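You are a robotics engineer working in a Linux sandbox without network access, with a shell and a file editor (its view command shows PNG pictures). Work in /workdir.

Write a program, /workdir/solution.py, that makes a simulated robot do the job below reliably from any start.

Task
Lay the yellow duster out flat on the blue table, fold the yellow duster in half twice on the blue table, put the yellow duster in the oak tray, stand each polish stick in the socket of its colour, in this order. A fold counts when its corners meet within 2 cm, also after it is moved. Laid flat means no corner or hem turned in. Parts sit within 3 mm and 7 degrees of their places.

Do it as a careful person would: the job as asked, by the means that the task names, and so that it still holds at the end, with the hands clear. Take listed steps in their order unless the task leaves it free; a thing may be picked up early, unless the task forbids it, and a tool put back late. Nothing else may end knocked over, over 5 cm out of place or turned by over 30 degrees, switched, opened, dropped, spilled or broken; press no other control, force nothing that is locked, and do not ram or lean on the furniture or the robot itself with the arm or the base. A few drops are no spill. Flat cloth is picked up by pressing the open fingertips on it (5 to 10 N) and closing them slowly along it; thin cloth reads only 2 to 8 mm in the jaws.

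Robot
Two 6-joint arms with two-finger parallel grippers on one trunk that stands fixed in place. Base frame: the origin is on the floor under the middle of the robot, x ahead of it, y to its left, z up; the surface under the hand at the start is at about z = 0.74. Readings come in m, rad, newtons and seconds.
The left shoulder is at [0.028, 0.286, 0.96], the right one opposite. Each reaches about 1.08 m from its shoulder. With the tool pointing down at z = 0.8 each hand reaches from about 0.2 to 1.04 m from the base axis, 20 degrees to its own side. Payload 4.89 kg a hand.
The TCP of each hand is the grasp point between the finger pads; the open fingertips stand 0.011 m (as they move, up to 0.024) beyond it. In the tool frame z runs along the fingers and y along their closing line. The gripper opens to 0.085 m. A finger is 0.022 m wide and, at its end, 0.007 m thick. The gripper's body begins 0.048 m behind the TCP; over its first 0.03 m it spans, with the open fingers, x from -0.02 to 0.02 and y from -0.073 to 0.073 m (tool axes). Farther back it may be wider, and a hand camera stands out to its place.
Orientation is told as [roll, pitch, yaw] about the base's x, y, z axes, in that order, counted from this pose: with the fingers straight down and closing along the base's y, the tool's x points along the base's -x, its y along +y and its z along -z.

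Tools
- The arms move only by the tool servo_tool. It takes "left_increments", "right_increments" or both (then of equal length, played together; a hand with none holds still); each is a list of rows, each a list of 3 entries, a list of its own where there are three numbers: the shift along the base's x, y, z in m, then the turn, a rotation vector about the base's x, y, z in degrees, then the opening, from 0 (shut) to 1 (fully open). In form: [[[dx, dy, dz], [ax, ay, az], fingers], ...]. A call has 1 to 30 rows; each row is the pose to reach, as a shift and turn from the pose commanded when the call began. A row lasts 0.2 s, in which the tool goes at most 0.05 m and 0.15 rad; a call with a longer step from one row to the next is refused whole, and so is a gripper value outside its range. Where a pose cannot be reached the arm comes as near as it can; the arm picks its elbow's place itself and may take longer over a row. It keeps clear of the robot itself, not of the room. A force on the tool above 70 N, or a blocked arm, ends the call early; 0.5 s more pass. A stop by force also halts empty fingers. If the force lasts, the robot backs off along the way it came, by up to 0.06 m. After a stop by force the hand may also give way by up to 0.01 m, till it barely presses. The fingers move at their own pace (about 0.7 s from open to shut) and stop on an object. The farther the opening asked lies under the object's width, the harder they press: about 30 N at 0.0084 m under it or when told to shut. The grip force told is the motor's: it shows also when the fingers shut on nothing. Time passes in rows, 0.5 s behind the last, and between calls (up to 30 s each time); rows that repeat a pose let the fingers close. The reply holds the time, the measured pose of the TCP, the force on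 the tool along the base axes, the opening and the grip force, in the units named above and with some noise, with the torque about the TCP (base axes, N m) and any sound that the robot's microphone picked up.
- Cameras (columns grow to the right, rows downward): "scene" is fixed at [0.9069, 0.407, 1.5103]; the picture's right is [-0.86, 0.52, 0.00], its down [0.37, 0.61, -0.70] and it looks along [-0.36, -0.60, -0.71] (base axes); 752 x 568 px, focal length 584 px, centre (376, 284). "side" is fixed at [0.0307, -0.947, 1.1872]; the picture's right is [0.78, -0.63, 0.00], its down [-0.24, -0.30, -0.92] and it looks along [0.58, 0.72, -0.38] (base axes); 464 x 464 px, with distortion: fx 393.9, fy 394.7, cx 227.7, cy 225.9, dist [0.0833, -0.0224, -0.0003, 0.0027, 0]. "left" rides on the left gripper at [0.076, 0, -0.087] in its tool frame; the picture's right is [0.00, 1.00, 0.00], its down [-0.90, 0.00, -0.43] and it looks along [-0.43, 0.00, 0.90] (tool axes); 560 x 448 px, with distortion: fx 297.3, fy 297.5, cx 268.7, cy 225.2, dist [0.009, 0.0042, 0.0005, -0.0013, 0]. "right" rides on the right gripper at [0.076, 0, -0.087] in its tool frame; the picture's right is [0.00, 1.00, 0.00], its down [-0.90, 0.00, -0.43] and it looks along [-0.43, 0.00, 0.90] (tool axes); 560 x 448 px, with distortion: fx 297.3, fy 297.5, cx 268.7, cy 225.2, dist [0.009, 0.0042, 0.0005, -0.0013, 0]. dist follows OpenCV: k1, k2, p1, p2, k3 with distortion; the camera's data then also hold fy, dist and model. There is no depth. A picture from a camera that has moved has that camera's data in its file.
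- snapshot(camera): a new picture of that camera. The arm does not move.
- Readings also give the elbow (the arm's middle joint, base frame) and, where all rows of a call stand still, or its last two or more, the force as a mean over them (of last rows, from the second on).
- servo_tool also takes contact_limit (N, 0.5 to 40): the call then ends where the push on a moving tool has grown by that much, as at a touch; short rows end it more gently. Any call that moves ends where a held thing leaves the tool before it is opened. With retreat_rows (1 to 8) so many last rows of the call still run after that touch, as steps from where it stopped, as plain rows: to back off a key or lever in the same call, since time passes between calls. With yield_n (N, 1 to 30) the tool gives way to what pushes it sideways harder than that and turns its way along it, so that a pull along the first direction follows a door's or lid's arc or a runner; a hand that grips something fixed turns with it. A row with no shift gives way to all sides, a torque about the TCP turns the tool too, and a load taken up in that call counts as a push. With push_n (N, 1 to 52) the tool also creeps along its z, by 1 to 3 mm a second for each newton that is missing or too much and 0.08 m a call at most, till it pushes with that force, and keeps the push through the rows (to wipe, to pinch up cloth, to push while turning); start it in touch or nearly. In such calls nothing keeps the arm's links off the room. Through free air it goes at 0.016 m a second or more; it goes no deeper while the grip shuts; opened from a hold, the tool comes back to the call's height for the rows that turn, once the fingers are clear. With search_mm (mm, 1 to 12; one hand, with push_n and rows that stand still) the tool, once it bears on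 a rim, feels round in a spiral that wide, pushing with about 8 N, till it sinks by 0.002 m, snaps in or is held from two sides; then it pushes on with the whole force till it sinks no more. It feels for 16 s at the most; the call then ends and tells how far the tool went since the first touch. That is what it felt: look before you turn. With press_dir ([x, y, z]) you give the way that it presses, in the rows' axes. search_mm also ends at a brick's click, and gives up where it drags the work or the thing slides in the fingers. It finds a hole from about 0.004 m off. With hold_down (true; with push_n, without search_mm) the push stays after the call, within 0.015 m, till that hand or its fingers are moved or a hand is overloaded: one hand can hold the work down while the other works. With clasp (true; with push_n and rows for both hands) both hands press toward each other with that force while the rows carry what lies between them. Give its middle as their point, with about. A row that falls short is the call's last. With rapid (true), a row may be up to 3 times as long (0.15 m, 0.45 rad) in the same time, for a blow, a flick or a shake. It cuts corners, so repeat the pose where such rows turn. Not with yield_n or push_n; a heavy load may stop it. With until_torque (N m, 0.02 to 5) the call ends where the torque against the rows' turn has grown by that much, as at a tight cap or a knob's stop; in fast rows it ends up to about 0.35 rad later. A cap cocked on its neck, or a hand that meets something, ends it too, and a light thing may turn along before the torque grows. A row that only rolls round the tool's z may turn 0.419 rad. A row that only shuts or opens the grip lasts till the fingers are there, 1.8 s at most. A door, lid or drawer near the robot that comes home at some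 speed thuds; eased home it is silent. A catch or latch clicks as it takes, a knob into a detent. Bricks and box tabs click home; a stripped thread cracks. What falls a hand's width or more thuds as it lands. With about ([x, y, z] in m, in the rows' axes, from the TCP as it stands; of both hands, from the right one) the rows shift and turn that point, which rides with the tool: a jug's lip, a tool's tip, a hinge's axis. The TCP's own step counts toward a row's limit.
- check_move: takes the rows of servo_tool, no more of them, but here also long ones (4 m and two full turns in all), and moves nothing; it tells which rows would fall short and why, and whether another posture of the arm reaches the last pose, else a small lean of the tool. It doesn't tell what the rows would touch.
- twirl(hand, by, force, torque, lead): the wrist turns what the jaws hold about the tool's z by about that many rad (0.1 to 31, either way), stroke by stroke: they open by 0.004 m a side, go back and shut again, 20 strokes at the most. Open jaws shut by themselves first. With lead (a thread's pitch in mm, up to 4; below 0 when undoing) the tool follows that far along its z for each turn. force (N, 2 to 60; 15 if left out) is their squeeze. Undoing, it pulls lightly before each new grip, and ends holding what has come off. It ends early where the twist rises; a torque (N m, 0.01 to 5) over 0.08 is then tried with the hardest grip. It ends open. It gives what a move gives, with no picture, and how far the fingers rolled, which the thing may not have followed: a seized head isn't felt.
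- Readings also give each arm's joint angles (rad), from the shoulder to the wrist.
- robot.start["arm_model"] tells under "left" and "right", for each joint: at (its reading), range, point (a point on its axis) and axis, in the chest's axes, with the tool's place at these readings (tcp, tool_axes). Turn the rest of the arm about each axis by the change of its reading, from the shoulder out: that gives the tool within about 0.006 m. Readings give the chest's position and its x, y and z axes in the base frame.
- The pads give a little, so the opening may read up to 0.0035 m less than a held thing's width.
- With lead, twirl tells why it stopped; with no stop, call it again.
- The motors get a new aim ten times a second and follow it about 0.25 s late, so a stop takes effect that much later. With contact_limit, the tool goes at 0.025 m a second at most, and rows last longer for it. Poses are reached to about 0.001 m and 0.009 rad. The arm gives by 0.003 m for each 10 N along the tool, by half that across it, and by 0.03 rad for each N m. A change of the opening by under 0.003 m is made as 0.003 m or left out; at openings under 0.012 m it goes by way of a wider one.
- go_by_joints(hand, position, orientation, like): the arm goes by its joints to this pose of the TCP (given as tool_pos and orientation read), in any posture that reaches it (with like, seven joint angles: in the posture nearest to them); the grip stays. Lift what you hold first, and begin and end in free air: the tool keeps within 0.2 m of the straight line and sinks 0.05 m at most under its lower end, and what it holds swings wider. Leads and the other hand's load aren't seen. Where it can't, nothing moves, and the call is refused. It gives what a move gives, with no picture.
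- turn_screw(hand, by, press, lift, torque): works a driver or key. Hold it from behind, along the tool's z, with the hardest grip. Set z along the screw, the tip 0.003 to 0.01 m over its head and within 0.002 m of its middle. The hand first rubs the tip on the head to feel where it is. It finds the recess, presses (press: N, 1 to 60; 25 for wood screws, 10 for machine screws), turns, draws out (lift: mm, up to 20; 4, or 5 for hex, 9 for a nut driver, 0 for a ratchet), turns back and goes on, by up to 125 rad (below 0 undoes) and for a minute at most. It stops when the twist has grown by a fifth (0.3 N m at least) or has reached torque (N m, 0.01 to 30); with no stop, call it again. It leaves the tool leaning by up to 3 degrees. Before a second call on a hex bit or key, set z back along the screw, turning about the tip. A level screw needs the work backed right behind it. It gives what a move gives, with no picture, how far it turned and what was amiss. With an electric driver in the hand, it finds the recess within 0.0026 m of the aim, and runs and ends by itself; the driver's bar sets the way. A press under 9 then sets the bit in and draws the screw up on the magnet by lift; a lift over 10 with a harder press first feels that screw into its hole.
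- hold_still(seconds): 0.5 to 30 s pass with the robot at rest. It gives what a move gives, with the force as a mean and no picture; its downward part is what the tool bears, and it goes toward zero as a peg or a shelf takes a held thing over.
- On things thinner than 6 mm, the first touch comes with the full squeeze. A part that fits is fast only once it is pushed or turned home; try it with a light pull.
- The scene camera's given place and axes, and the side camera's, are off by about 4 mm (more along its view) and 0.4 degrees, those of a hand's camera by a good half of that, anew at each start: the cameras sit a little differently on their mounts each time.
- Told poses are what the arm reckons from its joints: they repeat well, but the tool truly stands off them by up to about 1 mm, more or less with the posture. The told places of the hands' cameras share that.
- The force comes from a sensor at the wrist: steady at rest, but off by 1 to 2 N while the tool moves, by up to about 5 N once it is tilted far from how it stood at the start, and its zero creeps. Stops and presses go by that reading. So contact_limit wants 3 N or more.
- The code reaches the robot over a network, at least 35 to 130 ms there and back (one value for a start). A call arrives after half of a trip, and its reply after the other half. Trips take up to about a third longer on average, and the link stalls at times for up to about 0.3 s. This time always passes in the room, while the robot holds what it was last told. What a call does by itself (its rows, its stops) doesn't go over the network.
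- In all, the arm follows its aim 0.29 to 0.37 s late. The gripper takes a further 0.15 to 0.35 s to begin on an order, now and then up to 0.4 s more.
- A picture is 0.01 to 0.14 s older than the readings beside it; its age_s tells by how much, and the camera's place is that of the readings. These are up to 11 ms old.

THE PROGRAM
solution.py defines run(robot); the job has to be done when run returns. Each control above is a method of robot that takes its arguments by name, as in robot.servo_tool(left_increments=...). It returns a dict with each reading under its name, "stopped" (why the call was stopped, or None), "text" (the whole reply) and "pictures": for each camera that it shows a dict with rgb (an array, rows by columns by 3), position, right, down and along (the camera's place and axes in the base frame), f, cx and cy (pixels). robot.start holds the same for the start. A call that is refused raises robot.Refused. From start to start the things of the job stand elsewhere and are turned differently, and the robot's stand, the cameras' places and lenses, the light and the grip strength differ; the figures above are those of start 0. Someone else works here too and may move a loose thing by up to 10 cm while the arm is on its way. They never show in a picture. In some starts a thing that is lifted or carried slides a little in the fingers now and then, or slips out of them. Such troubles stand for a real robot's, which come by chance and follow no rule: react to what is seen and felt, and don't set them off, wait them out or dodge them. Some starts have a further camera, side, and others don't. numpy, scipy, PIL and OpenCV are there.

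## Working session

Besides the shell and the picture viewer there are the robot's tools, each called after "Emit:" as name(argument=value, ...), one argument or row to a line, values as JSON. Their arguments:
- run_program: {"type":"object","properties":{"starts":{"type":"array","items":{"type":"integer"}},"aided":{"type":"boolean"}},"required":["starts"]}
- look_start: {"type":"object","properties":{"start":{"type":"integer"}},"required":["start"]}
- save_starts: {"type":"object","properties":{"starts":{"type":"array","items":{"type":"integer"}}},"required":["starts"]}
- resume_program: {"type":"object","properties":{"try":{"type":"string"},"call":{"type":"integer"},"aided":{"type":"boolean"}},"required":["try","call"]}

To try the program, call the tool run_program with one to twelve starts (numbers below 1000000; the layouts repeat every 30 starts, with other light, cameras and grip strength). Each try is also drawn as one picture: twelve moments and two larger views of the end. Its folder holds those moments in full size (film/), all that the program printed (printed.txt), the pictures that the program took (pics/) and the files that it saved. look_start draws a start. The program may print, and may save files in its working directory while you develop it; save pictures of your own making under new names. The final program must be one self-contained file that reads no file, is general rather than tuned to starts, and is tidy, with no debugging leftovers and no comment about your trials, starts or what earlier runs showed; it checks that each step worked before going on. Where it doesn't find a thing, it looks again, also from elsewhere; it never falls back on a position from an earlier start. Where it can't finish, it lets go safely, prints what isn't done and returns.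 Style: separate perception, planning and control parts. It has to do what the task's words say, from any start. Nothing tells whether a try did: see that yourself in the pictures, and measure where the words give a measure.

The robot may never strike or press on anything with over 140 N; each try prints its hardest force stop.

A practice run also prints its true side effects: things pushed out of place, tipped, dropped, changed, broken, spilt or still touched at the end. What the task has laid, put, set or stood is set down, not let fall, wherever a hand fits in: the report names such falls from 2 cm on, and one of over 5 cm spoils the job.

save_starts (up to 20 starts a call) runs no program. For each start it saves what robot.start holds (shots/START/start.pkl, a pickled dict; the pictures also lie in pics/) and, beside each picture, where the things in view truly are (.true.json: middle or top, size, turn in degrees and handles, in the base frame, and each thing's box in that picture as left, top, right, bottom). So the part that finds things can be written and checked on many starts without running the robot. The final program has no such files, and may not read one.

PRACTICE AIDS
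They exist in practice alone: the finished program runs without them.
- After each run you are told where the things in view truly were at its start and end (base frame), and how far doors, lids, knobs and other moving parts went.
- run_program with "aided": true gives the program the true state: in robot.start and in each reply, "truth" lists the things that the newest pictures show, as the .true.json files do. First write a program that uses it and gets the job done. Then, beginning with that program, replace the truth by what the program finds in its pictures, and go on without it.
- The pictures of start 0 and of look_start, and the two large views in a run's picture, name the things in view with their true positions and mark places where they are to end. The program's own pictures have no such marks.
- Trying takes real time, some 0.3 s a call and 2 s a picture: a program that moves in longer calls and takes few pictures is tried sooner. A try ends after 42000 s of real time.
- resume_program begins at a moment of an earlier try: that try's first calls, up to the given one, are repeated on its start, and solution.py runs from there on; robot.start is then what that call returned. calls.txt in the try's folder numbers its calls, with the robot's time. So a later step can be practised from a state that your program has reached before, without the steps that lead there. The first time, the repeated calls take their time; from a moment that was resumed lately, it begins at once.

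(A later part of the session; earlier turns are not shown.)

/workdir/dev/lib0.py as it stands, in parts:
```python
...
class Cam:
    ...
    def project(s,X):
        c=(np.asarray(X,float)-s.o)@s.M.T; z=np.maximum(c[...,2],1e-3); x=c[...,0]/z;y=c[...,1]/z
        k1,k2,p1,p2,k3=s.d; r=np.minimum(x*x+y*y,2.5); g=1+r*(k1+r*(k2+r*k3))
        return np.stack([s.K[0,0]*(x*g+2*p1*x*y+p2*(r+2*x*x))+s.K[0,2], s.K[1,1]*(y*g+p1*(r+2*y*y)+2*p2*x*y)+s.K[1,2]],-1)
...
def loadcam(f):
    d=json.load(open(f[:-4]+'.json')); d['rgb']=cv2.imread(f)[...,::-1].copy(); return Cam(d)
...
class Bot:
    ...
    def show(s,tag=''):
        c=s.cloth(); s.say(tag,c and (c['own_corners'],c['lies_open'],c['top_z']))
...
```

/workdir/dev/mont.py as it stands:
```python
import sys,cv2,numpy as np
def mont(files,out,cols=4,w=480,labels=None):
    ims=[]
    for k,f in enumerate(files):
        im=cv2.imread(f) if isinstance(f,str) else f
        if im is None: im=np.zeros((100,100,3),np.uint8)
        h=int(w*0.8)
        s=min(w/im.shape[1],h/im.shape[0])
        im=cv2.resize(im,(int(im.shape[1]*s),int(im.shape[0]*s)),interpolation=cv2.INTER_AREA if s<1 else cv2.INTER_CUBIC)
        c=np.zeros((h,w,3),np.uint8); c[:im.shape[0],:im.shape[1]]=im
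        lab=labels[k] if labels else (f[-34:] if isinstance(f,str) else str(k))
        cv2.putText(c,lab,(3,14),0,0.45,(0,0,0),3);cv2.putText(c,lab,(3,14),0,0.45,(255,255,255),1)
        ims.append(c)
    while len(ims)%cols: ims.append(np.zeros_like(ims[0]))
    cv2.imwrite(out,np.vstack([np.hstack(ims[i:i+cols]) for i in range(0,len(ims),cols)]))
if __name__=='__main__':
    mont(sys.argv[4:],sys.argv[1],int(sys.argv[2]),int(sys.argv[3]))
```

View /workdir/v/a.jpg

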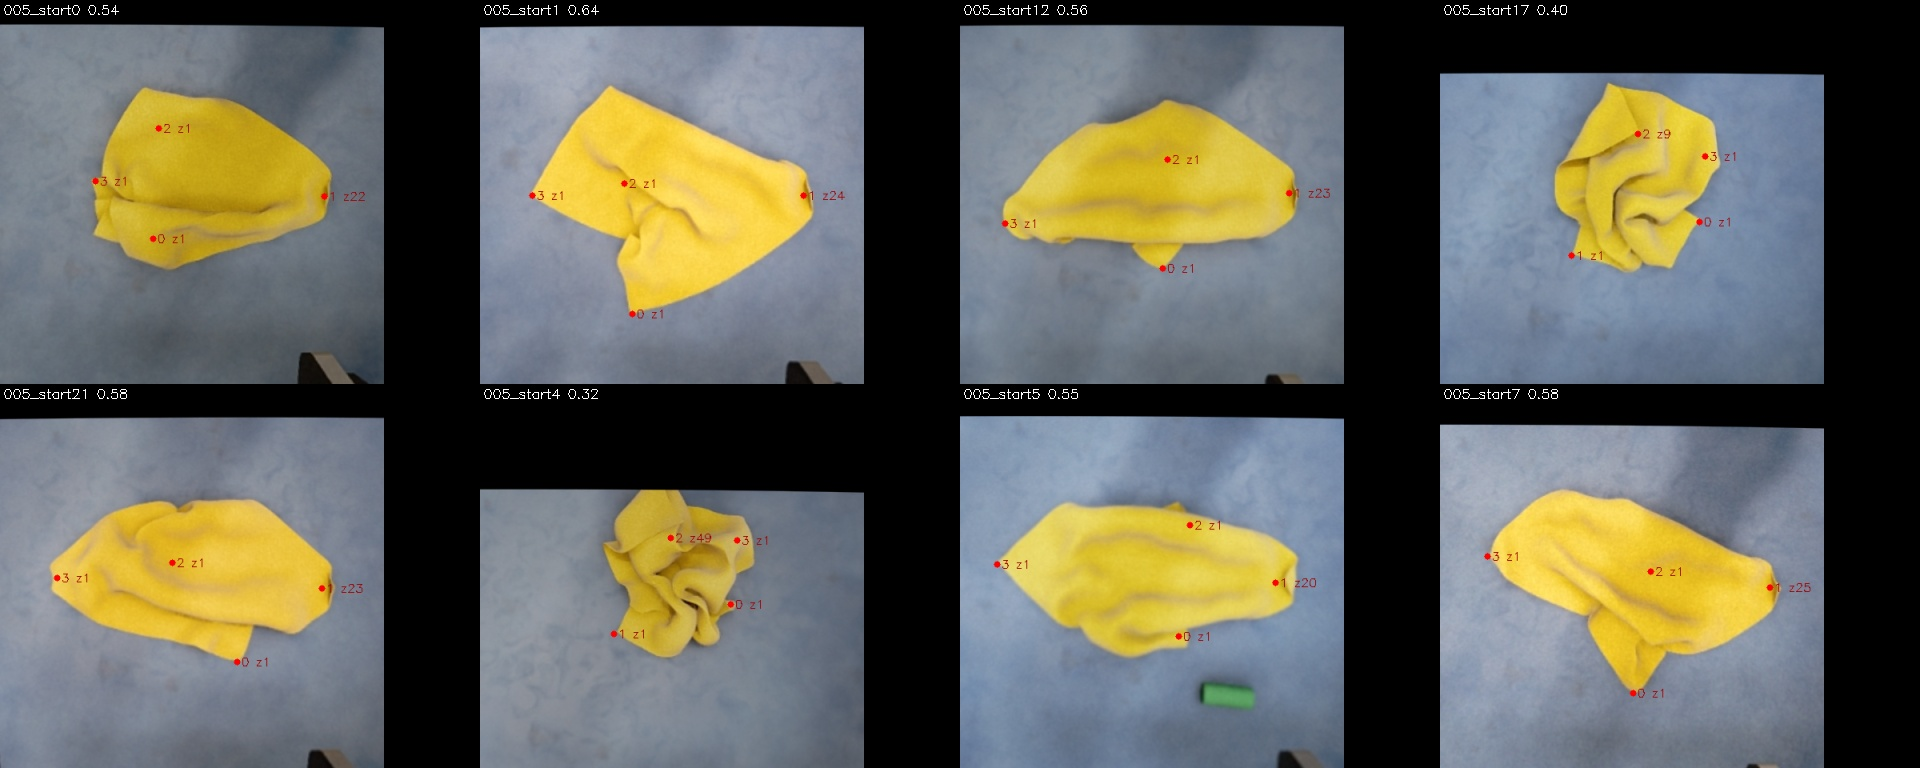

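```bash
cd /workdir; cat > dev/colstat.py <<'EOF'
import sys,glob; sys.path.insert(0,'dev')
from lib0 import *
S={}
for n in range(40):
    for f in glob.glob('shots/%d/pics/*.png'%n):
        if 'side' in f: continue
        cam=loadcam(f); T={t['name']:t for t in json.load(open(f[:-4]+'.true.json'))['things']}
        if 'blue table' not in T: continue
        def px(X):
            uv=cam.project(np.atleast_2d(X)).round().astype(int); h,w=cam.rgb.shape[:2]; ok=(uv[:,0]>1)&(uv[:,0]<w-2)&(uv[:,1]>1)&(uv[:,1]<(h-2 if 'scene' in f else 260)); return cam.rgb[uv[ok,1],uv[ok,0]].astype(float)
        rng=np.random.default_rng(0); tb=np.array(T['blue table']['top']); t=px(tb+rng.uniform(-1,1,(600,3))*[.3,.58,0]); t=t[t[:,2]>t[:,0]]
        if len(t)<40: continue
        ref=np.median(t,0); S.setdefault('ref',[]).append(ref)
        def add(k,p):
            if len(p): S.setdefault(k,[]).append(np.median((p+4)/(ref+4),0))
        for p in t[:30]: add('table',p[None])
        for c in('red','white','green','blue'):
            if c+' polish stick' in T:
                add(c,px(np.array(T[c+' polish stick']['centre'])+rng.uniform(-1,1,(20,3))*[.003,.003,.015])); add(c+'top',px(np.array(T[c+' polish stick']['centre'])+[0,0,.03]+rng.uniform(-1,1,(20,3))*[.003,.003,0]))
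        if 'oak tray' in T:
            for p in px(np.array(T['oak tray']['centre'])+rng.uniform(-1,1,(10,3))*[.06,.06,0]): add('tray',p[None])
        if 'yellow duster' in T:
            for p in px(np.array(T['yellow duster']['centre'])+rng.uniform(-1,1,(10,3))*[.03,.03,0]): add('cloth',p[None])
for k,v in S.items():
    v=np.array(v); u=np.log(v[:,0]/v[:,1]); w=np.log(v[:,2]/v[:,1]); l=np.log(v.mean(1)); q=[2,10,50,90,98]
    print('%-9s %4d r/g'%(k,len(v)),np.percentile(u,q).round(2),'b/g',np.percentile(w,q).round(2),'lum',np.percentile(l,q).round(2))
EOF
python3 dev/colstat.py; python3 dev/mont.py v/a.jpg 4 480 shots/{2,3,6,8,9,13,25,33}/pics/*_right.png shots/{2,8,9,13}/pics/*_left.png
```

```text
ref        120 r/g [-0.17 -0.15 -0.11 -0.07 -0.05] b/g [0.08 0.1  0.14 0.19 0.22] lum [4.64 4.73 4.85 5.   5.08]
table     3600 r/g [-0.11 -0.04  0.    0.03  0.05] b/g [-0.06 -0.04 -0.    0.04  0.06] lum [-0.37 -0.21 -0.01  0.14  0.21]
red         60 r/g [0.72 1.26 1.67 1.86 1.92] b/g [-0.58 -0.52 -0.45 -0.33 -0.23] lum [-1.37 -1.13 -0.95 -0.58  0.01]
redtop      53 r/g [0.28 0.67 0.81 0.92 1.87] b/g [-0.58 -0.49 -0.36 -0.26 -0.09] lum [-0.92 -0.07  0.1   0.17  0.19]
white       61 r/g [0.1  0.13 0.15 0.19 0.22] b/g [-0.3  -0.27 -0.22 -0.18 -0.15] lum [-0.25 -0.07  0.07  0.25  0.57]
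whitetop    52 r/g [0.08 0.09 0.13 0.16 0.2 ] b/g [-0.25 -0.23 -0.18 -0.14 -0.12] lum [0.34 0.49 0.62 0.71 0.74]
green       63 r/g [-1.05 -0.99 -0.86 -0.4  -0.34] b/g [-1.25 -1.15 -1.05 -0.65 -0.6 ] lum [-1.79 -1.53 -1.08 -0.2  -0.06]
greentop    55 r/g [-0.89 -0.39 -0.34 -0.29 -0.15] b/g [-0.98 -0.66 -0.61 -0.52 -0.2 ] lum [-0.76 -0.17  0.05  0.14  0.17]
blue        61 r/g [-0.72 -0.69 -0.6  -0.21  0.12] b/g [-0.11  0.07  0.38  0.57  0.64] lum [-1.09 -0.88 -0.61  0.24  0.29]
bluetop     54 r/g [-0.57 -0.26 -0.21 -0.15 -0.1 ] b/g [0.01 0.03 0.07 0.17 0.32] lum [-0.76 -0.09  0.24  0.34  0.37]
tray       744 r/g [0.24 0.26 0.3  0.37 0.43] b/g [-0.61 -0.56 -0.47 -0.4  -0.34] lum [-0.08  0.06  0.22  0.35  0.44]
cloth      820 r/g [0.19 0.23 0.29 0.43 0.69] b/g [-2.72 -2.13 -1.5  -0.78 -0.54] lum [-1.15 -0.36  0.12  0.33  0.44]
```

View /workdir/v/a.jpg

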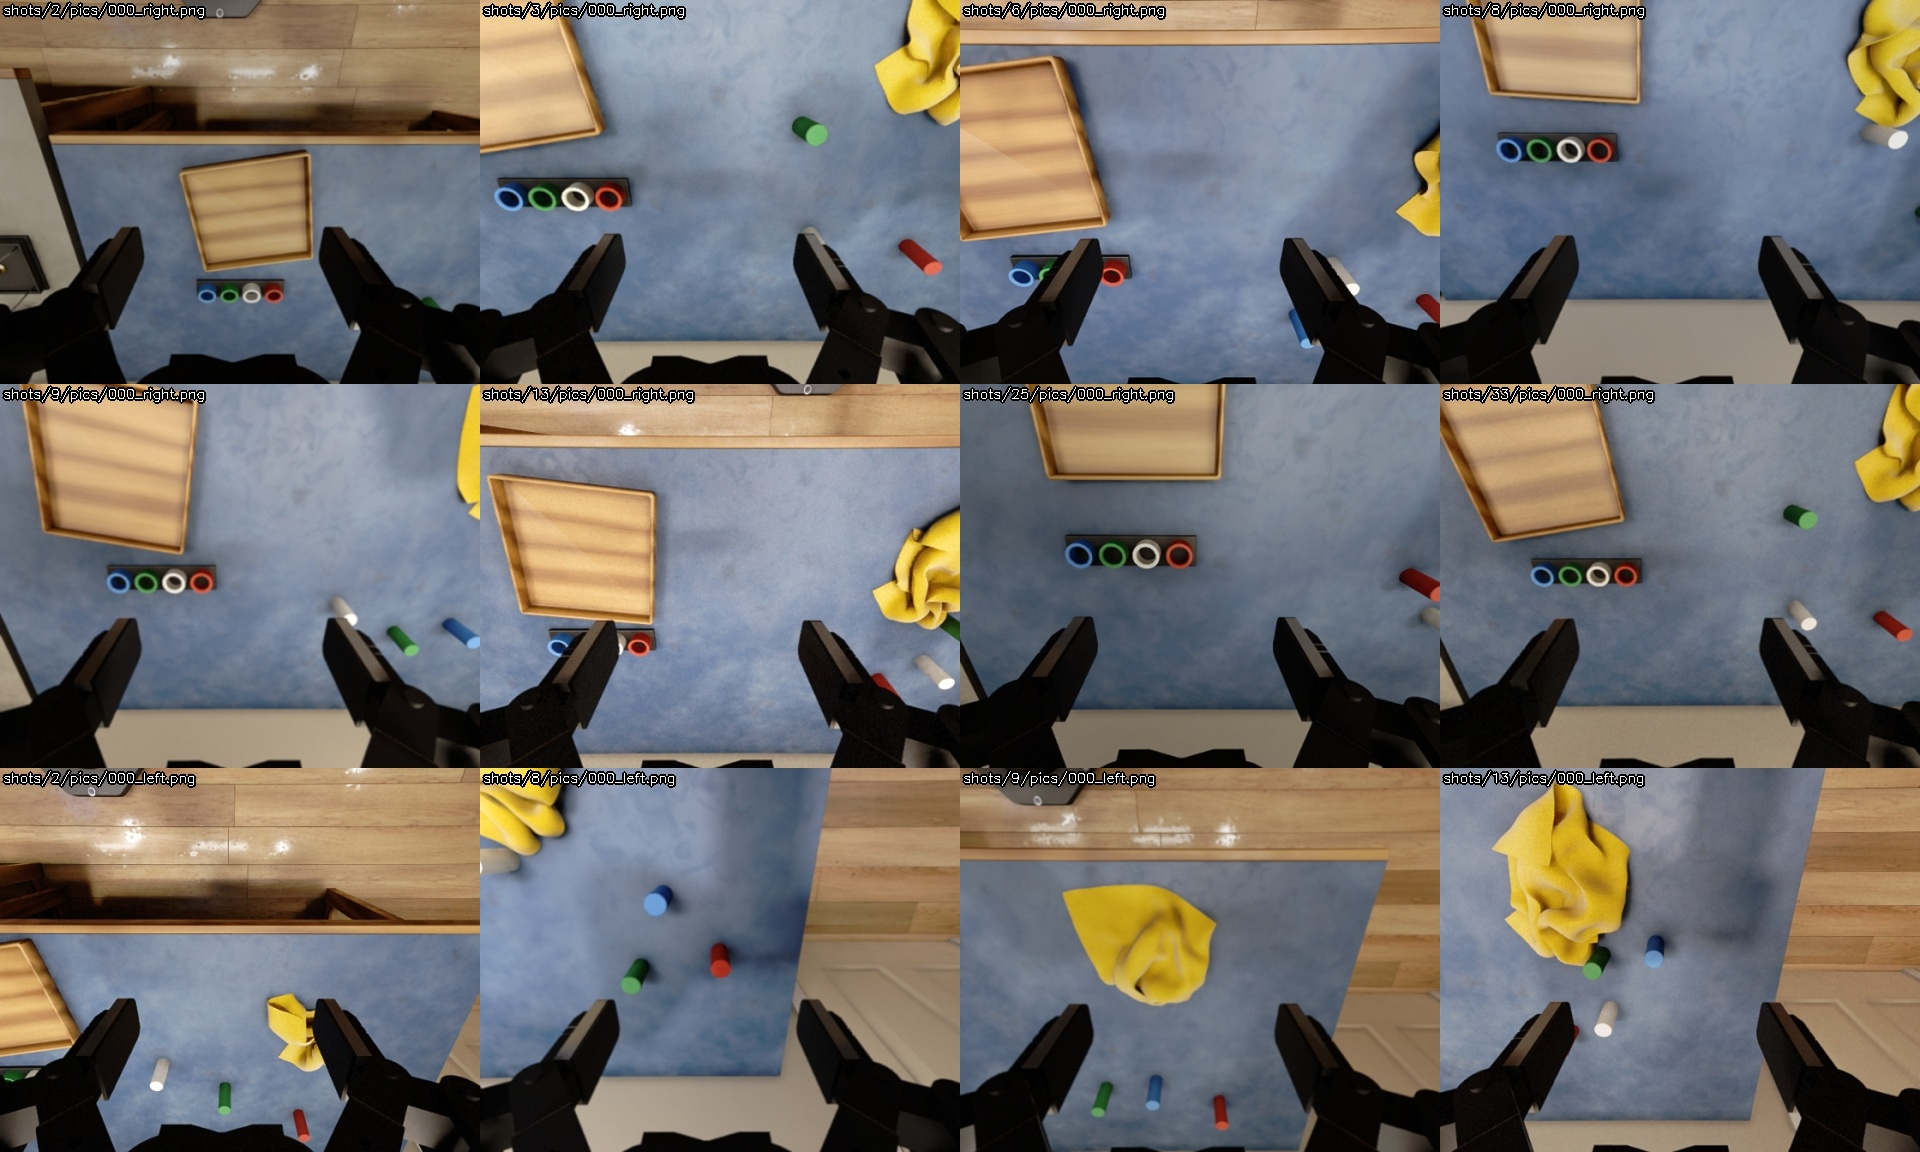

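```bash
cd /workdir; mkdir -p src; cat > src/a_head.py <<'EOF'
"""Lay out and fold a duster, put it in its tray, and stand four polish sticks in their sockets.

Perception turns pictures into places and outlines on the table, planning chooses holds and paths,
control moves the arms, and Job takes the steps in their order and checks each one.
All lengths are in metres, all places in the base frame.
"""
from collections import namedtuple
from itertools import combinations

import cv2
import numpy as np
from scipy.optimize import minimize
from scipy.spatial.transform import Rotation

# The things of the job
TABLE_Z = 0.74
CLOTH_SIDE = 0.295
TRAY_SIDE, TRAY_HEIGHT, TRAY_FLOOR = 0.22, 0.028, 0.005
STICK_RADIUS, STICK_LENGTH = 0.013, 0.06
SOCKET_RADIUS, SOCKET_FLOOR, SOCKET_TOP = 0.0195, 0.008, 0.028
COLOURS = ("red", "white", "green", "blue")

# The robot
HANDS = ("left", "right")
SIDE = {"left": 1, "right": -1}
SHOULDER = {"left": np.array([0.06, 0.42, 0.96]), "right": np.array([0.06, -0.42, 0.96])}
ARM_LENGTH, WRIST_OFFSET, WRIST_LINK, TOOL_LENGTH, WRIST_RANGE = 0.817, 0.134, 0.1, 0.242, 2.9
FULL_OPENING = 0.085
CAMERA_PLACE = np.array([0.076, 0.0, -0.087])
TOOL_DOWN = np.diag([-1.0, 1.0, -1.0])
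UP = np.array([0.0, 0.0, 1.0])


class Trouble(Exception):
    """A step cannot be finished."""


# ---------------------------------------------------------------------------------------------
# Geometry
# ---------------------------------------------------------------------------------------------

def norm(v):
    return np.linalg.norm(v, axis=-1)


def unit(v):
    return np.asarray(v, float) / max(norm(v), 1e-9)


def across(v):
    """The plane vector v turned left by a right angle."""
    return np.array([-v[1], v[0]])


def heading(v):
    return np.arctan2(v[1], v[0])


def toward(angle):
    return np.array([np.cos(angle), np.sin(angle)])


def wrap(angle, period=2 * np.pi):
    return (angle + period / 2) % period - period / 2


def flat(v):
    return np.array([v[0], v[1], 0.0])


def above(place, height):
    """The point that lies this high over a place on the table."""
    return np.array([place[0], place[1], TABLE_Z + height])


def turn(axis, angle):
    return Rotation.from_rotvec(unit(axis) * angle).as_matrix()


def box(centre, along, length, width):
    """Corners of a rectangle, counter-clockwise."""
    a, b = along * length / 2, across(along) * width / 2
    return np.array([centre - a - b, centre + a - b, centre + a + b, centre - a + b])


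def hull(points):
    return cv2.convexHull(np.float32(points))[:, 0].astype(float)


def depth_in(polygon, place):
    """Distance of a place from the polygon's border: positive inside, negative outside."""
    return cv2.pointPolygonTest(np.float32(polygon * 1000), (float(place[0]) * 1000, float(place[1]) * 1000), True) / 1000


def area_of(polygon):
    return cv2.contourArea(np.float32(polygon))


def gap_to_segment(points, a, b):
    share = np.clip((points - a) @ (b - a) / max((b - a) @ (b - a), 1e-12), 0, 1)
    return norm(points - a - np.multiply.outer(share, b - a))


def fit_line(points):
    """A point on the best line through the points, and its direction from the first to the last."""
    middle = points.mean(0)
    direction = np.linalg.svd(points - middle, full_matrices=False)[2][0]
    return middle, direction if direction @ (points[-1] - points[0]) >= 0 else -direction


def crossing(line, other):
    (p, u), (q, v) = line, other
    return p + u * np.linalg.lstsq(np.c_[u, -v], q - p, rcond=None)[0][0]

EOF
cat > src/b_percep.py <<'EOF'

# ---------------------------------------------------------------------------------------------
# Perception
# ---------------------------------------------------------------------------------------------

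Stick = namedtuple("Stick", "place axis fit")       # axis is None while it stands upright
Tray = namedtuple("Tray", "centre along")
Tip = namedtuple("Tip", "index place angle sides runs merit")


class Grid:
    """A square raster on the table; rows run along x and columns along y."""

    def __init__(self, centre, half, step):
        self.start, self.step = np.asarray(centre[:2], float) - half, step
        ticks = np.arange(round(2 * half / step)) * step
        self.places = np.stack(np.meshgrid(ticks, ticks, indexing="ij"), -1) + self.start

    def fill(self, polygon):
        mask = np.zeros(self.places.shape[:2], np.uint8)
        cv2.fillPoly(mask, [np.int32(np.round((polygon - self.start) / self.step))[:, ::-1].copy()], 1)
        return mask > 0

    def borders(self, mask):
        """Outlines of the mask's patches, the largest first, each counter-clockwise."""
        found = cv2.findContours(np.uint8(mask), cv2.RETR_EXTERNAL, cv2.CHAIN_APPROX_NONE)[0]
        return [c[:, 0, ::-1] * self.step + self.start for c in sorted(found, key=cv2.contourArea, reverse=True)]


def disc(radius):
    return cv2.getStructuringElement(cv2.MORPH_ELLIPSE, (2 * radius + 1, 2 * radius + 1))


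def opened(mask, radius):
    return cv2.morphologyEx(np.uint8(mask), cv2.MORPH_OPEN, disc(radius)) > 0


def grown(mask, radius):
    return cv2.dilate(np.uint8(mask), disc(radius)) > 0


class View:
    """One picture, its camera model and its colour masks."""

    def __init__(self, picture):
        self.origin = np.array(picture["position"], float)
        u, _, vt = np.linalg.svd(np.array([picture["right"], picture["down"], picture["along"]], float))
        self.axes = u @ vt
        self.matrix = np.array([[picture["f"], 0, picture["cx"]],
                                [0, picture.get("fy", picture["f"]), picture["cy"]], [0, 0, 1]], float)
        self.distortion = np.array(picture.get("dist", np.zeros(5)), float)
        self.masks = self.sort_colours(cv2.GaussianBlur(np.float32(picture["rgb"]), (0, 0), 0.8) + 4)

    @staticmethod
    def sort_colours(rgb):
        """Masks by colour; the pale ones are judged against the table's own blue, which carries the colour cast."""
        r, g, b = np.moveaxis(rgb, -1, 0)
        table = (b > 1.06 * r) & (b > g) & (b > 45)
        usual = np.median(rgb[table], 0) if table.sum() > 500 else np.array([115.0, 128.0, 147.0])
        warmth = np.log(r / b * usual[2] / usual[0])
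        blueness = np.where(table, b + g - 2 * r, usual[2] + usual[1] - 2 * usual[0])
        small = cv2.resize(np.uint8(np.clip(blueness, 0, 255)), None, fx=0.25, fy=0.25, interpolation=cv2.INTER_AREA)
        nearby = cv2.resize(cv2.medianBlur(small, 41), r.shape[::-1])
        red = (r > 1.45 * g) & (g - b < 0.3 * (r - b)) & (r > 45)
        green = (g > 1.12 * r) & (g > 1.15 * b) & (g > 25)
        warm = (warmth > 0.5) & (r > 40) & ~red & ~green
        return {"table": table, "red": red, "green": green, "warm": warm,
                "blue": table & (blueness - nearby > 30) & (g > 1.18 * r),
                "white": (warmth > 0.17) & (warmth < 0.56) & (r > 0.95 * b) & (g > 0.55 * usual[1]) & (r < 1.2 * g),
                "yellow": warm & (g > 0.72 * r) & (g - b > 0.72 * (r - b)) & (b < 0.62 * g),
                "dark": (rgb.max(-1) < 0.42 * usual[1]) & ~warm}

    def project(self, points):
        c = (np.asarray(points, float) - self.origin) @ self.axes.T
        x, y = (c[..., i] / np.maximum(c[..., 2], 1e-3) for i in (0, 1))
        k1, k2, p1, p2, k3 = self.distortion
        rr = np.minimum(x * x + y * y, 2.5)
        gain = 1 + rr * (k1 + rr * (k2 + rr * k3))
        bent = np.stack([x * gain + 2 * p1 * x * y + p2 * (rr + 2 * x * x),
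                         y * gain + 2 * p2 * x * y + p1 * (rr + 2 * y * y)], -1)
        return bent * np.diag(self.matrix)[:2] + self.matrix[:2, 2]

    def place_of(self, pixel, height):
        """Where the pixel's ray is this high over the table."""
        x, y = cv2.undistortPoints(np.float64(pixel).reshape(1, 1, 2), self.matrix, self.distortion).ravel()
        ray = np.array([x, y, 1]) @ self.axes
        return (self.origin + ray * (TABLE_Z + height - self.origin[2]) / min(ray[2], -1e-3))[:2]

    def plan(self, mask, grid, height=0.0):
        """The mask seen from straight above, for things at this height."""
        points = np.dstack([grid.places, np.full(grid.places.shape[:2], TABLE_Z + height)])
        pixels = np.float32(np.clip(self.project(points), -10, 5000))
        return cv2.remap(np.float32(mask), pixels[..., 0], pixels[..., 1], cv2.INTER_LINEAR) > 0.5


def find_table(views):
    """The convex outline of as much of the blue top as the views show."""
    grid = Grid((0.8, 0.0), 1.2, 0.005)
    seen = np.any([opened(view.plan(view.masks["table"], grid), 5) for view in views], 0)
    borders = grid.borders(seen)
    return hull(borders[0]) if borders and area_of(borders[0]) > 0.05 else None


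def find_tray(view, table):
    """The wooden square on the table, or None if the view does not show all of it."""
    grid = Grid(table.mean(0), 0.8, 0.002)
    wood = view.plan(view.masks["warm"], grid, TRAY_HEIGHT) & grid.fill(table)
    yellow = view.plan(view.masks["yellow"], grid, TRAY_HEIGHT)
    for border in grid.borders(opened(cv2.morphologyEx(np.uint8(wood), cv2.MORPH_CLOSE, disc(2)), 12)):
        centre, size, angle = cv2.minAreaRect(np.float32(border))
        square = max(abs(np.array(size) - TRAY_SIDE)) < 0.015 and area_of(border) > 0.9 * size[0] * size[1]
        if square and yellow[grid.fill(border)].mean() < 0.7:
            return Tray(np.array(centre, float), toward(wrap(np.radians(angle), np.pi / 2)))
    return None


def cylinder(foot, head, radius):
    """Points on both rims of a cylinder."""
    axis = unit(head - foot)
    u = unit(np.cross(axis, UP if abs(axis[2]) < 0.9 else (1, 0, 0)))
    ring = np.array([radius * (x * u + y * np.cross(axis, u)) for x, y in map(toward, np.arange(20) * np.pi / 10)])
    return np.r_[foot + ring, head + ring]


def standing_stick(p, floor=0.0):
    return cylinder(above(p, floor), above(p, floor + STICK_LENGTH), STICK_RADIUS)


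def lying_stick(p):
    half = toward(p[2] * 10) * STICK_LENGTH / 2
    return cylinder(above(p[:2] - half, STICK_RADIUS), above(p[:2] + half, STICK_RADIUS), STICK_RADIUS)


def socket_ring(p):
    return cylinder(above(p, SOCKET_FLOOR), above(p, SOCKET_TOP), SOCKET_RADIUS)


def overlap(view, patch, points):
    """Shared over joint area of a convex patch of pixels and the outline of a convex body."""
    body = cv2.convexHull(np.float32(view.project(points)))
    shared = cv2.intersectConvexConvex(patch, body)[0]
    return shared / (cv2.contourArea(patch) + cv2.contourArea(body) - shared)


def fit_body(view, patch, shape, guess):
    """The parameters with which a shape covers the patch best, and how well it does."""
    simplex = np.vstack([guess, guess + 0.005 * np.eye(len(guess))])
    best = minimize(lambda p: -overlap(view, patch, shape(p)), guess, method="Nelder-Mead",
                    options={"initial_simplex": simplex, "xatol": 1e-4, "fatol": 1e-3, "maxfev": 120})
    return best.x, -best.fun


def colour_patches(view, colour, table):
    """Convex patches of a colour that lie over the table and are about as large as a stick or socket."""
    for border in cv2.findContours(np.uint8(opened(view.masks[colour], 2)), cv2.RETR_EXTERNAL, cv2.CHAIN_APPROX_NONE)[0]:
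        patch = cv2.convexHull(np.float32(border))
        moments = cv2.moments(patch)
        if moments["m00"] < 40:
            continue
        middle = np.array([moments["m10"], moments["m01"]]) / moments["m00"]
        place = view.place_of(middle, 0.03)
        size = moments["m00"] * (norm(above(place, 0.03) - view.origin) / view.matrix[0, 0]) ** 2
        if depth_in(table, place) > -0.01 and 3e-4 < size < 5e-3:
            yield patch, middle


def on_dark_base(view, place):
    ring = [above(place + 0.0225 * toward(a), SOCKET_FLOOR) for a in np.arange(24) * np.pi / 12]
    pixels = np.int32(np.round(view.project(ring)))
    rows, columns = (np.clip(pixels[:, 1 - i], 0, n - 1) for i, n in enumerate(view.masks["table"].shape))
    return view.masks["table"][rows, columns].mean() < 0.5


def find_socket(view, colour, table):
    """The place of the socket of this colour and how well it fits, or None."""
    fits = [fit_body(view, patch, socket_ring, view.place_of(middle, 0.018))
            for patch, middle in colour_patches(view, colour, table)]
    fits = [(place, fit) for place, fit in fits if fit > 0.75 and on_dark_base(view, place)]
    return max(fits, key=lambda f: f[1], default=None)


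def find_stick(view, colour, table, stand):
    """The stick of this colour, upright or lying, anywhere but on the stand; None if it is not seen well."""
    found = []
    for patch, middle in colour_patches(view, colour, table):
        if depth_in(stand, view.place_of(middle, 0.02)) > 0:
            continue
        place, fit = fit_body(view, patch, standing_stick, view.place_of(middle, STICK_LENGTH / 2))
        found.append(Stick(place, None, fit + 0.03))
        level = np.array([view.place_of(pixel, STICK_RADIUS) for pixel in patch[:, 0]])
        guess = np.r_[view.place_of(middle, STICK_RADIUS), heading(fit_line(level)[1]) / 10]
        pose, fit = fit_body(view, patch, lying_stick, guess)
        found.append(Stick(pose[:2], toward(pose[2] * 10), fit))
    return max((stick for stick in found if stick.fit > 0.65), key=lambda stick: stick.fit, default=None)

EOF
cat > dev/tp.py <<'EOF'
import sys,glob,json,time; import cv2,numpy as np
exec(open('src/a_head.py').read()+open('src/b_percep.py').read())
def load(f):
    d=json.load(open(f[:-4]+'.json')); d['rgb']=cv2.imread(f)[...,::-1].copy(); return View(d)
if __name__=='__main__':
  E={};t0=time.time()
  for n in range(40):
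    fs=[f for f in glob.glob('shots/%d/pics/*.png'%n) if 'side' not in f]; vs=[load(f) for f in fs]; table=find_table(vs)
    TT={}
    for f in fs: TT.update({t['name']:t for t in json.load(open(f[:-4]+'.true.json'))['things']})
    tb=np.array(TT['blue table']['top'][:2]); out=[n,np.round(np.r_[table.min(0)-tb,table.max(0)-tb],2).tolist()]
    stand=box(tb+[-.01,-.29],np.array([0,1.]),.26,.1) if 'polish stick stand' not in TT else box(np.array(TT['polish stick stand']['centre'][:2]),np.array([0,1.]),.21,.06)
    for f,v in zip(fs,vs):
        k=f.split('_')[-1][0]; T={t['name']:t for t in json.load(open(f[:-4]+'.true.json'))['things']}
        tr=find_tray(v,table)
        if tr: E.setdefault(k+'tray',[]).append(norm(tr.centre-TT['oak tray']['centre'][:2]))
        for c in COLOURS:
            s=find_stick(v,c,table,stand); t=TT.get(c+' polish stick')
            if s:
                e=norm(s.place-t['centre'][:2]) if t else 9; E.setdefault(k+c,[]).append(e)
                if e>0.012 or s.axis is not None: out.append('%s %s e%.3f f%.2f%s'%(k,c,e,s.fit,'' if s.axis is None else ' LY'))
            elif k!='s' and c+' polish stick' in T: out.append('%s %s miss'%(k,c))
            s=find_socket(v,c,table)
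            if s and 'polish stick stand' in TT:
                d=s[0]-TT['polish stick stand']['centre'][:2]; E.setdefault(k+'sock'+c,[]).append(np.r_[d,s[1]])
    print(*out)
  for k,v in sorted(E.items()):
    v=np.array(v); print(k,len(v),np.percentile(v,[0,50,100],axis=0).round(4).T.tolist())
  print(time.time()-t0)
EOF
python3 dev/tp.py
```

```text
0 [-0.32, -0.62, 0.36, 0.62] r red miss r green miss r blue miss
1 [-0.34, -0.6, 0.35, 0.61] s red e0.015 f0.92 LY r white miss r blue miss
2 [-0.33, -0.61, 0.34, 0.61] s red e0.013 f0.90 l blue miss r red miss r white miss r green miss r blue miss
3 [-0.33, -0.6, 0.35, 0.62] s blue e0.036 f0.85 LY l white miss r white miss r blue miss
4 [-0.42, -0.61, 0.35, 0.62] l red e0.015 f0.96 LY r red miss r white miss r green miss r blue miss
5 [-0.34, -0.53, 0.35, 0.62] s white e0.017 f0.91 LY s green e0.016 f0.85 LY r red e0.016 f0.70 r white e0.014 f0.85 LY r green miss r blue miss
6 [-0.33, -0.58, 0.35, 0.63] s red e0.038 f0.91 LY s white e0.034 f0.90 LY s green e0.058 f0.84 LY s blue e0.034 f0.86 LY l blue miss r red e0.019 f0.68 LY r white miss r green miss r blue miss
7 [-0.34, -0.63, 0.35, 0.62] r red miss r white miss
8 [-0.32, -0.61, 0.37, 0.64] s red e0.027 f0.97 s white e0.023 f0.90 s green e0.030 f0.83 s blue e0.032 f0.92 l white miss r red miss r green miss r blue miss
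9 [-0.33, -0.61, 0.35, 0.61] l white e0.317 f0.88 LY r red miss r white miss
10 [-0.34, -0.53, 0.35, 0.62] s red e0.014 f0.92 LY s white e0.015 f0.91 LY s blue e0.017 f0.66 l blue miss r red miss r white e0.181 f0.75 LY r green miss r blue miss
11 [-0.35, -0.62, 0.35, 0.64] s red e0.041 f0.94 LY s white e0.018 f0.97 s green e0.023 f0.93 s blue e0.026 f0.88 l red miss l white miss r red miss r green miss r blue e0.020 f0.67 LY
12 [-0.34, -0.59, 0.35, 0.61] s red e0.018 f0.94 LY s green e0.013 f0.95 s blue e0.022 f0.91 LY r green miss r blue e0.024 f0.78 LY
13 [-0.33, -0.62, 0.35, 0.61] s white e0.011 f0.95 LY s green e0.020 f0.80 LY s blue e0.017 f0.94 LY l red miss r red miss r green miss r blue miss
14 [-0.34, -0.44, 0.35, 0.61] l white miss l green e0.019 f0.80 LY l blue miss r red miss r green miss
15 [-0.33, -0.55, 0.35, 0.62] s red e0.032 f0.93 LY l red miss r green miss r blue miss
16 [-0.34, -0.61, 0.34, 0.62] l red e0.018 f0.96 LY l white miss r red e0.015 f0.87 LY r white miss r green miss r blue miss
17 [-0.34, -0.62, 0.34, 0.61] l red miss l white e0.016 f0.88 LY r green miss r blue miss
18 [-0.33, -0.6, 0.35, 0.62] r red miss r white miss
19 [-0.34, -0.64, 0.35, 0.62] s red e0.012 f0.91 s white e0.015 f0.88 s green e0.015 f0.78 s blue e0.036 f0.90 LY r red miss r white e0.015 f0.83 LY r green miss r blue miss
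20 [-0.33, -0.57, 0.35, 0.61] s white e0.024 f0.86 LY s green e0.017 f0.91 LY s blue e0.022 f0.86 LY l green miss r red miss r white miss
21 [-0.34, -0.62, 0.35, 0.61] s red e0.011 f0.92 LY s white e0.015 f0.95 LY l red miss r green miss r blue miss
22 [-0.34, -0.6, 0.35, 0.62] s red e0.031 f0.94 LY s green e0.012 f0.87 s blue e0.030 f0.91 LY l red miss l blue miss r red e0.013 f0.88 LY r white miss r green miss r blue miss
23 [-0.34, -0.51, 0.36, 0.61] s red e0.012 f0.83 l green miss r red e0.015 f0.89 LY r white e0.019 f0.89 LY r green e0.013 f0.65 LY r blue miss
24 [-0.34, -0.63, 0.35, 0.61] s green e0.017 f0.83 LY l red miss l white e0.023 f0.83 LY l blue miss r white e0.021 f0.90 LY r green miss r blue miss
25 [-0.37, -0.62, 0.35, 0.61] l red e0.014 f0.89 LY l white e0.014 f0.87 LY r red e0.014 f0.84 LY r white miss r green miss r blue miss
26 [-0.33, -0.62, 0.35, 0.61] s red e0.021 f0.97 LY s green e0.023 f0.94 LY l green miss l blue miss r blue miss
27 [-0.33, -0.63, 0.35, 0.61] r red e0.020 f0.66 LY r green miss r blue miss
28 [-0.35, -0.62, 0.34, 0.61] s blue e0.014 f0.89 l red e0.019 f0.93 LY l blue miss r red miss r white e0.018 f0.90 LY r green miss
29 [-0.33, -0.62, 0.35, 0.62] l red miss r red miss r green miss r blue miss
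30 [-0.33, -0.62, 0.35, 0.61] l red e0.022 f0.95 LY r red miss r green miss r blue miss
31 [-0.33, -0.55, 0.35, 0.62] s blue e0.013 f0.93 r white miss r blue miss
32 [-0.34, -0.62, 0.35, 0.61] s green e0.025 f0.92 LY l red e0.020 f0.79 LY l blue miss r red miss r green e0.020 f0.85 LY r blue miss
33 [-0.33, -0.62, 0.36, 0.62] l red miss l green miss r blue miss
34 [-0.34, -0.62, 0.35, 0.61] r white miss r green miss r blue miss
35 [-0.33, -0.62, 0.35, 0.61] s red e0.021 f0.94 LY s blue e0.026 f0.79 LY r white miss r green e0.027 f0.90 LY
36 [-0.34, -0.57, 0.35, 0.62] l white e0.011 f0.76 LY l blue e0.015 f0.88 LY r red miss r green miss r blue miss
37 [-0.33, -0.61, 0.36, 0.61] s green e0.027 f0.92 LY s blue e0.027 f0.88 LY l blue miss r red miss r white miss r blue miss
38 [-0.33, -0.56, 0.35, 0.61] s blue e0.012 f0.90 l white e0.141 f0.66 l green e0.017 f0.85 LY r red miss r green miss r blue miss
39 [-0.35, -0.63, 0.36, 0.62] s white e0.031 f0.85 LY s green e0.013 f0.90 s blue e0.013 f0.91 l white miss r red miss r blue miss
lblue 30 [0.0005, 0.0033, 0.0153]
lgreen 36 [0.0004, 0.0035, 0.0194]
lred 31 [0.0011, 0.0035, 0.0224]
lwhite 34 [0.0006, 0.004, 0.3166]
rblue 9 [0.002, 0.0036, 0.0236]
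rgreen 14 [0.0015, 0.0046, 0.0266]
rred 19 [0.0017, 0.006, 0.0196]
rsockblue 4 [[-0.0001, 0.001, 0.0047], [-0.0754, -0.0734, -0.0715], [0.8371, 0.8551, 0.8999]]
rsockgreen 28 [[-0.0074, -0.0012, 0.0035], [-0.0285, -0.0242, -0.0193], [0.862, 0.9354, 0.957]]
rsockred 31 [[-0.0041, -0.0011, 0.003], [0.0679, 0.0718, 0.0765], [0.7947, 0.9272, 0.9623]]
rsockwhite 28 [[-0.008, -0.0008, 0.0033], [0.0189, 0.0236, 0.0266], [0.7902, 0.9449, 0.9702]]
rtray 14 [0.0009, 0.0028, 0.0109]
rwhite 24 [0.0007, 0.0034, 0.1814]
sblue 37 [0.0009, 0.0091, 0.0362]
sgreen 40 [0.0031, 0.0084, 0.0579]
sred 40 [0.0022, 0.0082, 0.0413]
ssockblue 3 [[-0.0023, -0.0, 0.0041], [-0.075, -0.0724, -0.0688], [0.8868, 0.8922, 0.8947]]
ssockgreen 24 [[-0.0147, -0.0019, 0.0122], [-0.0388, -0.0221, -0.0122], [0.7605, 0.8601, 0.9619]]
ssockred 28 [[-0.0132, -0.0021, 0.0127], [0.0589, 0.0722, 0.085], [0.8128, 0.9402, 0.9685]]
ssockwhite 19 [[-0.0147, -0.0037, 0.0129], [-0.0101, 0.0187, 0.0296], [0.7634, 0.818, 0.9713]]
stray 7 [0.0031, 0.0074, 0.0144]
swhite 40 [0.002, 0.0077, 0.0335]
87.90828800201416
```

```bash
cd /workdir; cat > dev/masks.py <<'EOF'
import sys; sys.path.insert(0,'dev')
from tp import *; from mont import mont
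def paint(f):
    v=load(f); im=cv2.imread(f); o=(im*0.25).astype(np.uint8)
    for k,c in(('table',(70,50,40)),('warm',(40,90,140)),('white',(255,255,255)),('yellow',(0,255,255)),('red',(0,0,255)),('green',(0,255,0)),('blue',(255,120,0))): o[v.masks[k]]=c
    return o
if __name__=='__main__': mont([paint(f) for f in sys.argv[1:]],'v/a.jpg',4,480,[f[-30:] for f in sys.argv[1:]])
EOF
python3 dev/masks.py shots/{3,8,13,25}/pics/*_right.png shots/{8,9,13,38}/pics/*_left.png runs/022_start1/s04_laid_right.png runs/021_start1/s03_laid_left.png runs/005_start7/s01_top_left.png runs/005_start5/s*end_left.png
```

```text
(no output)
```

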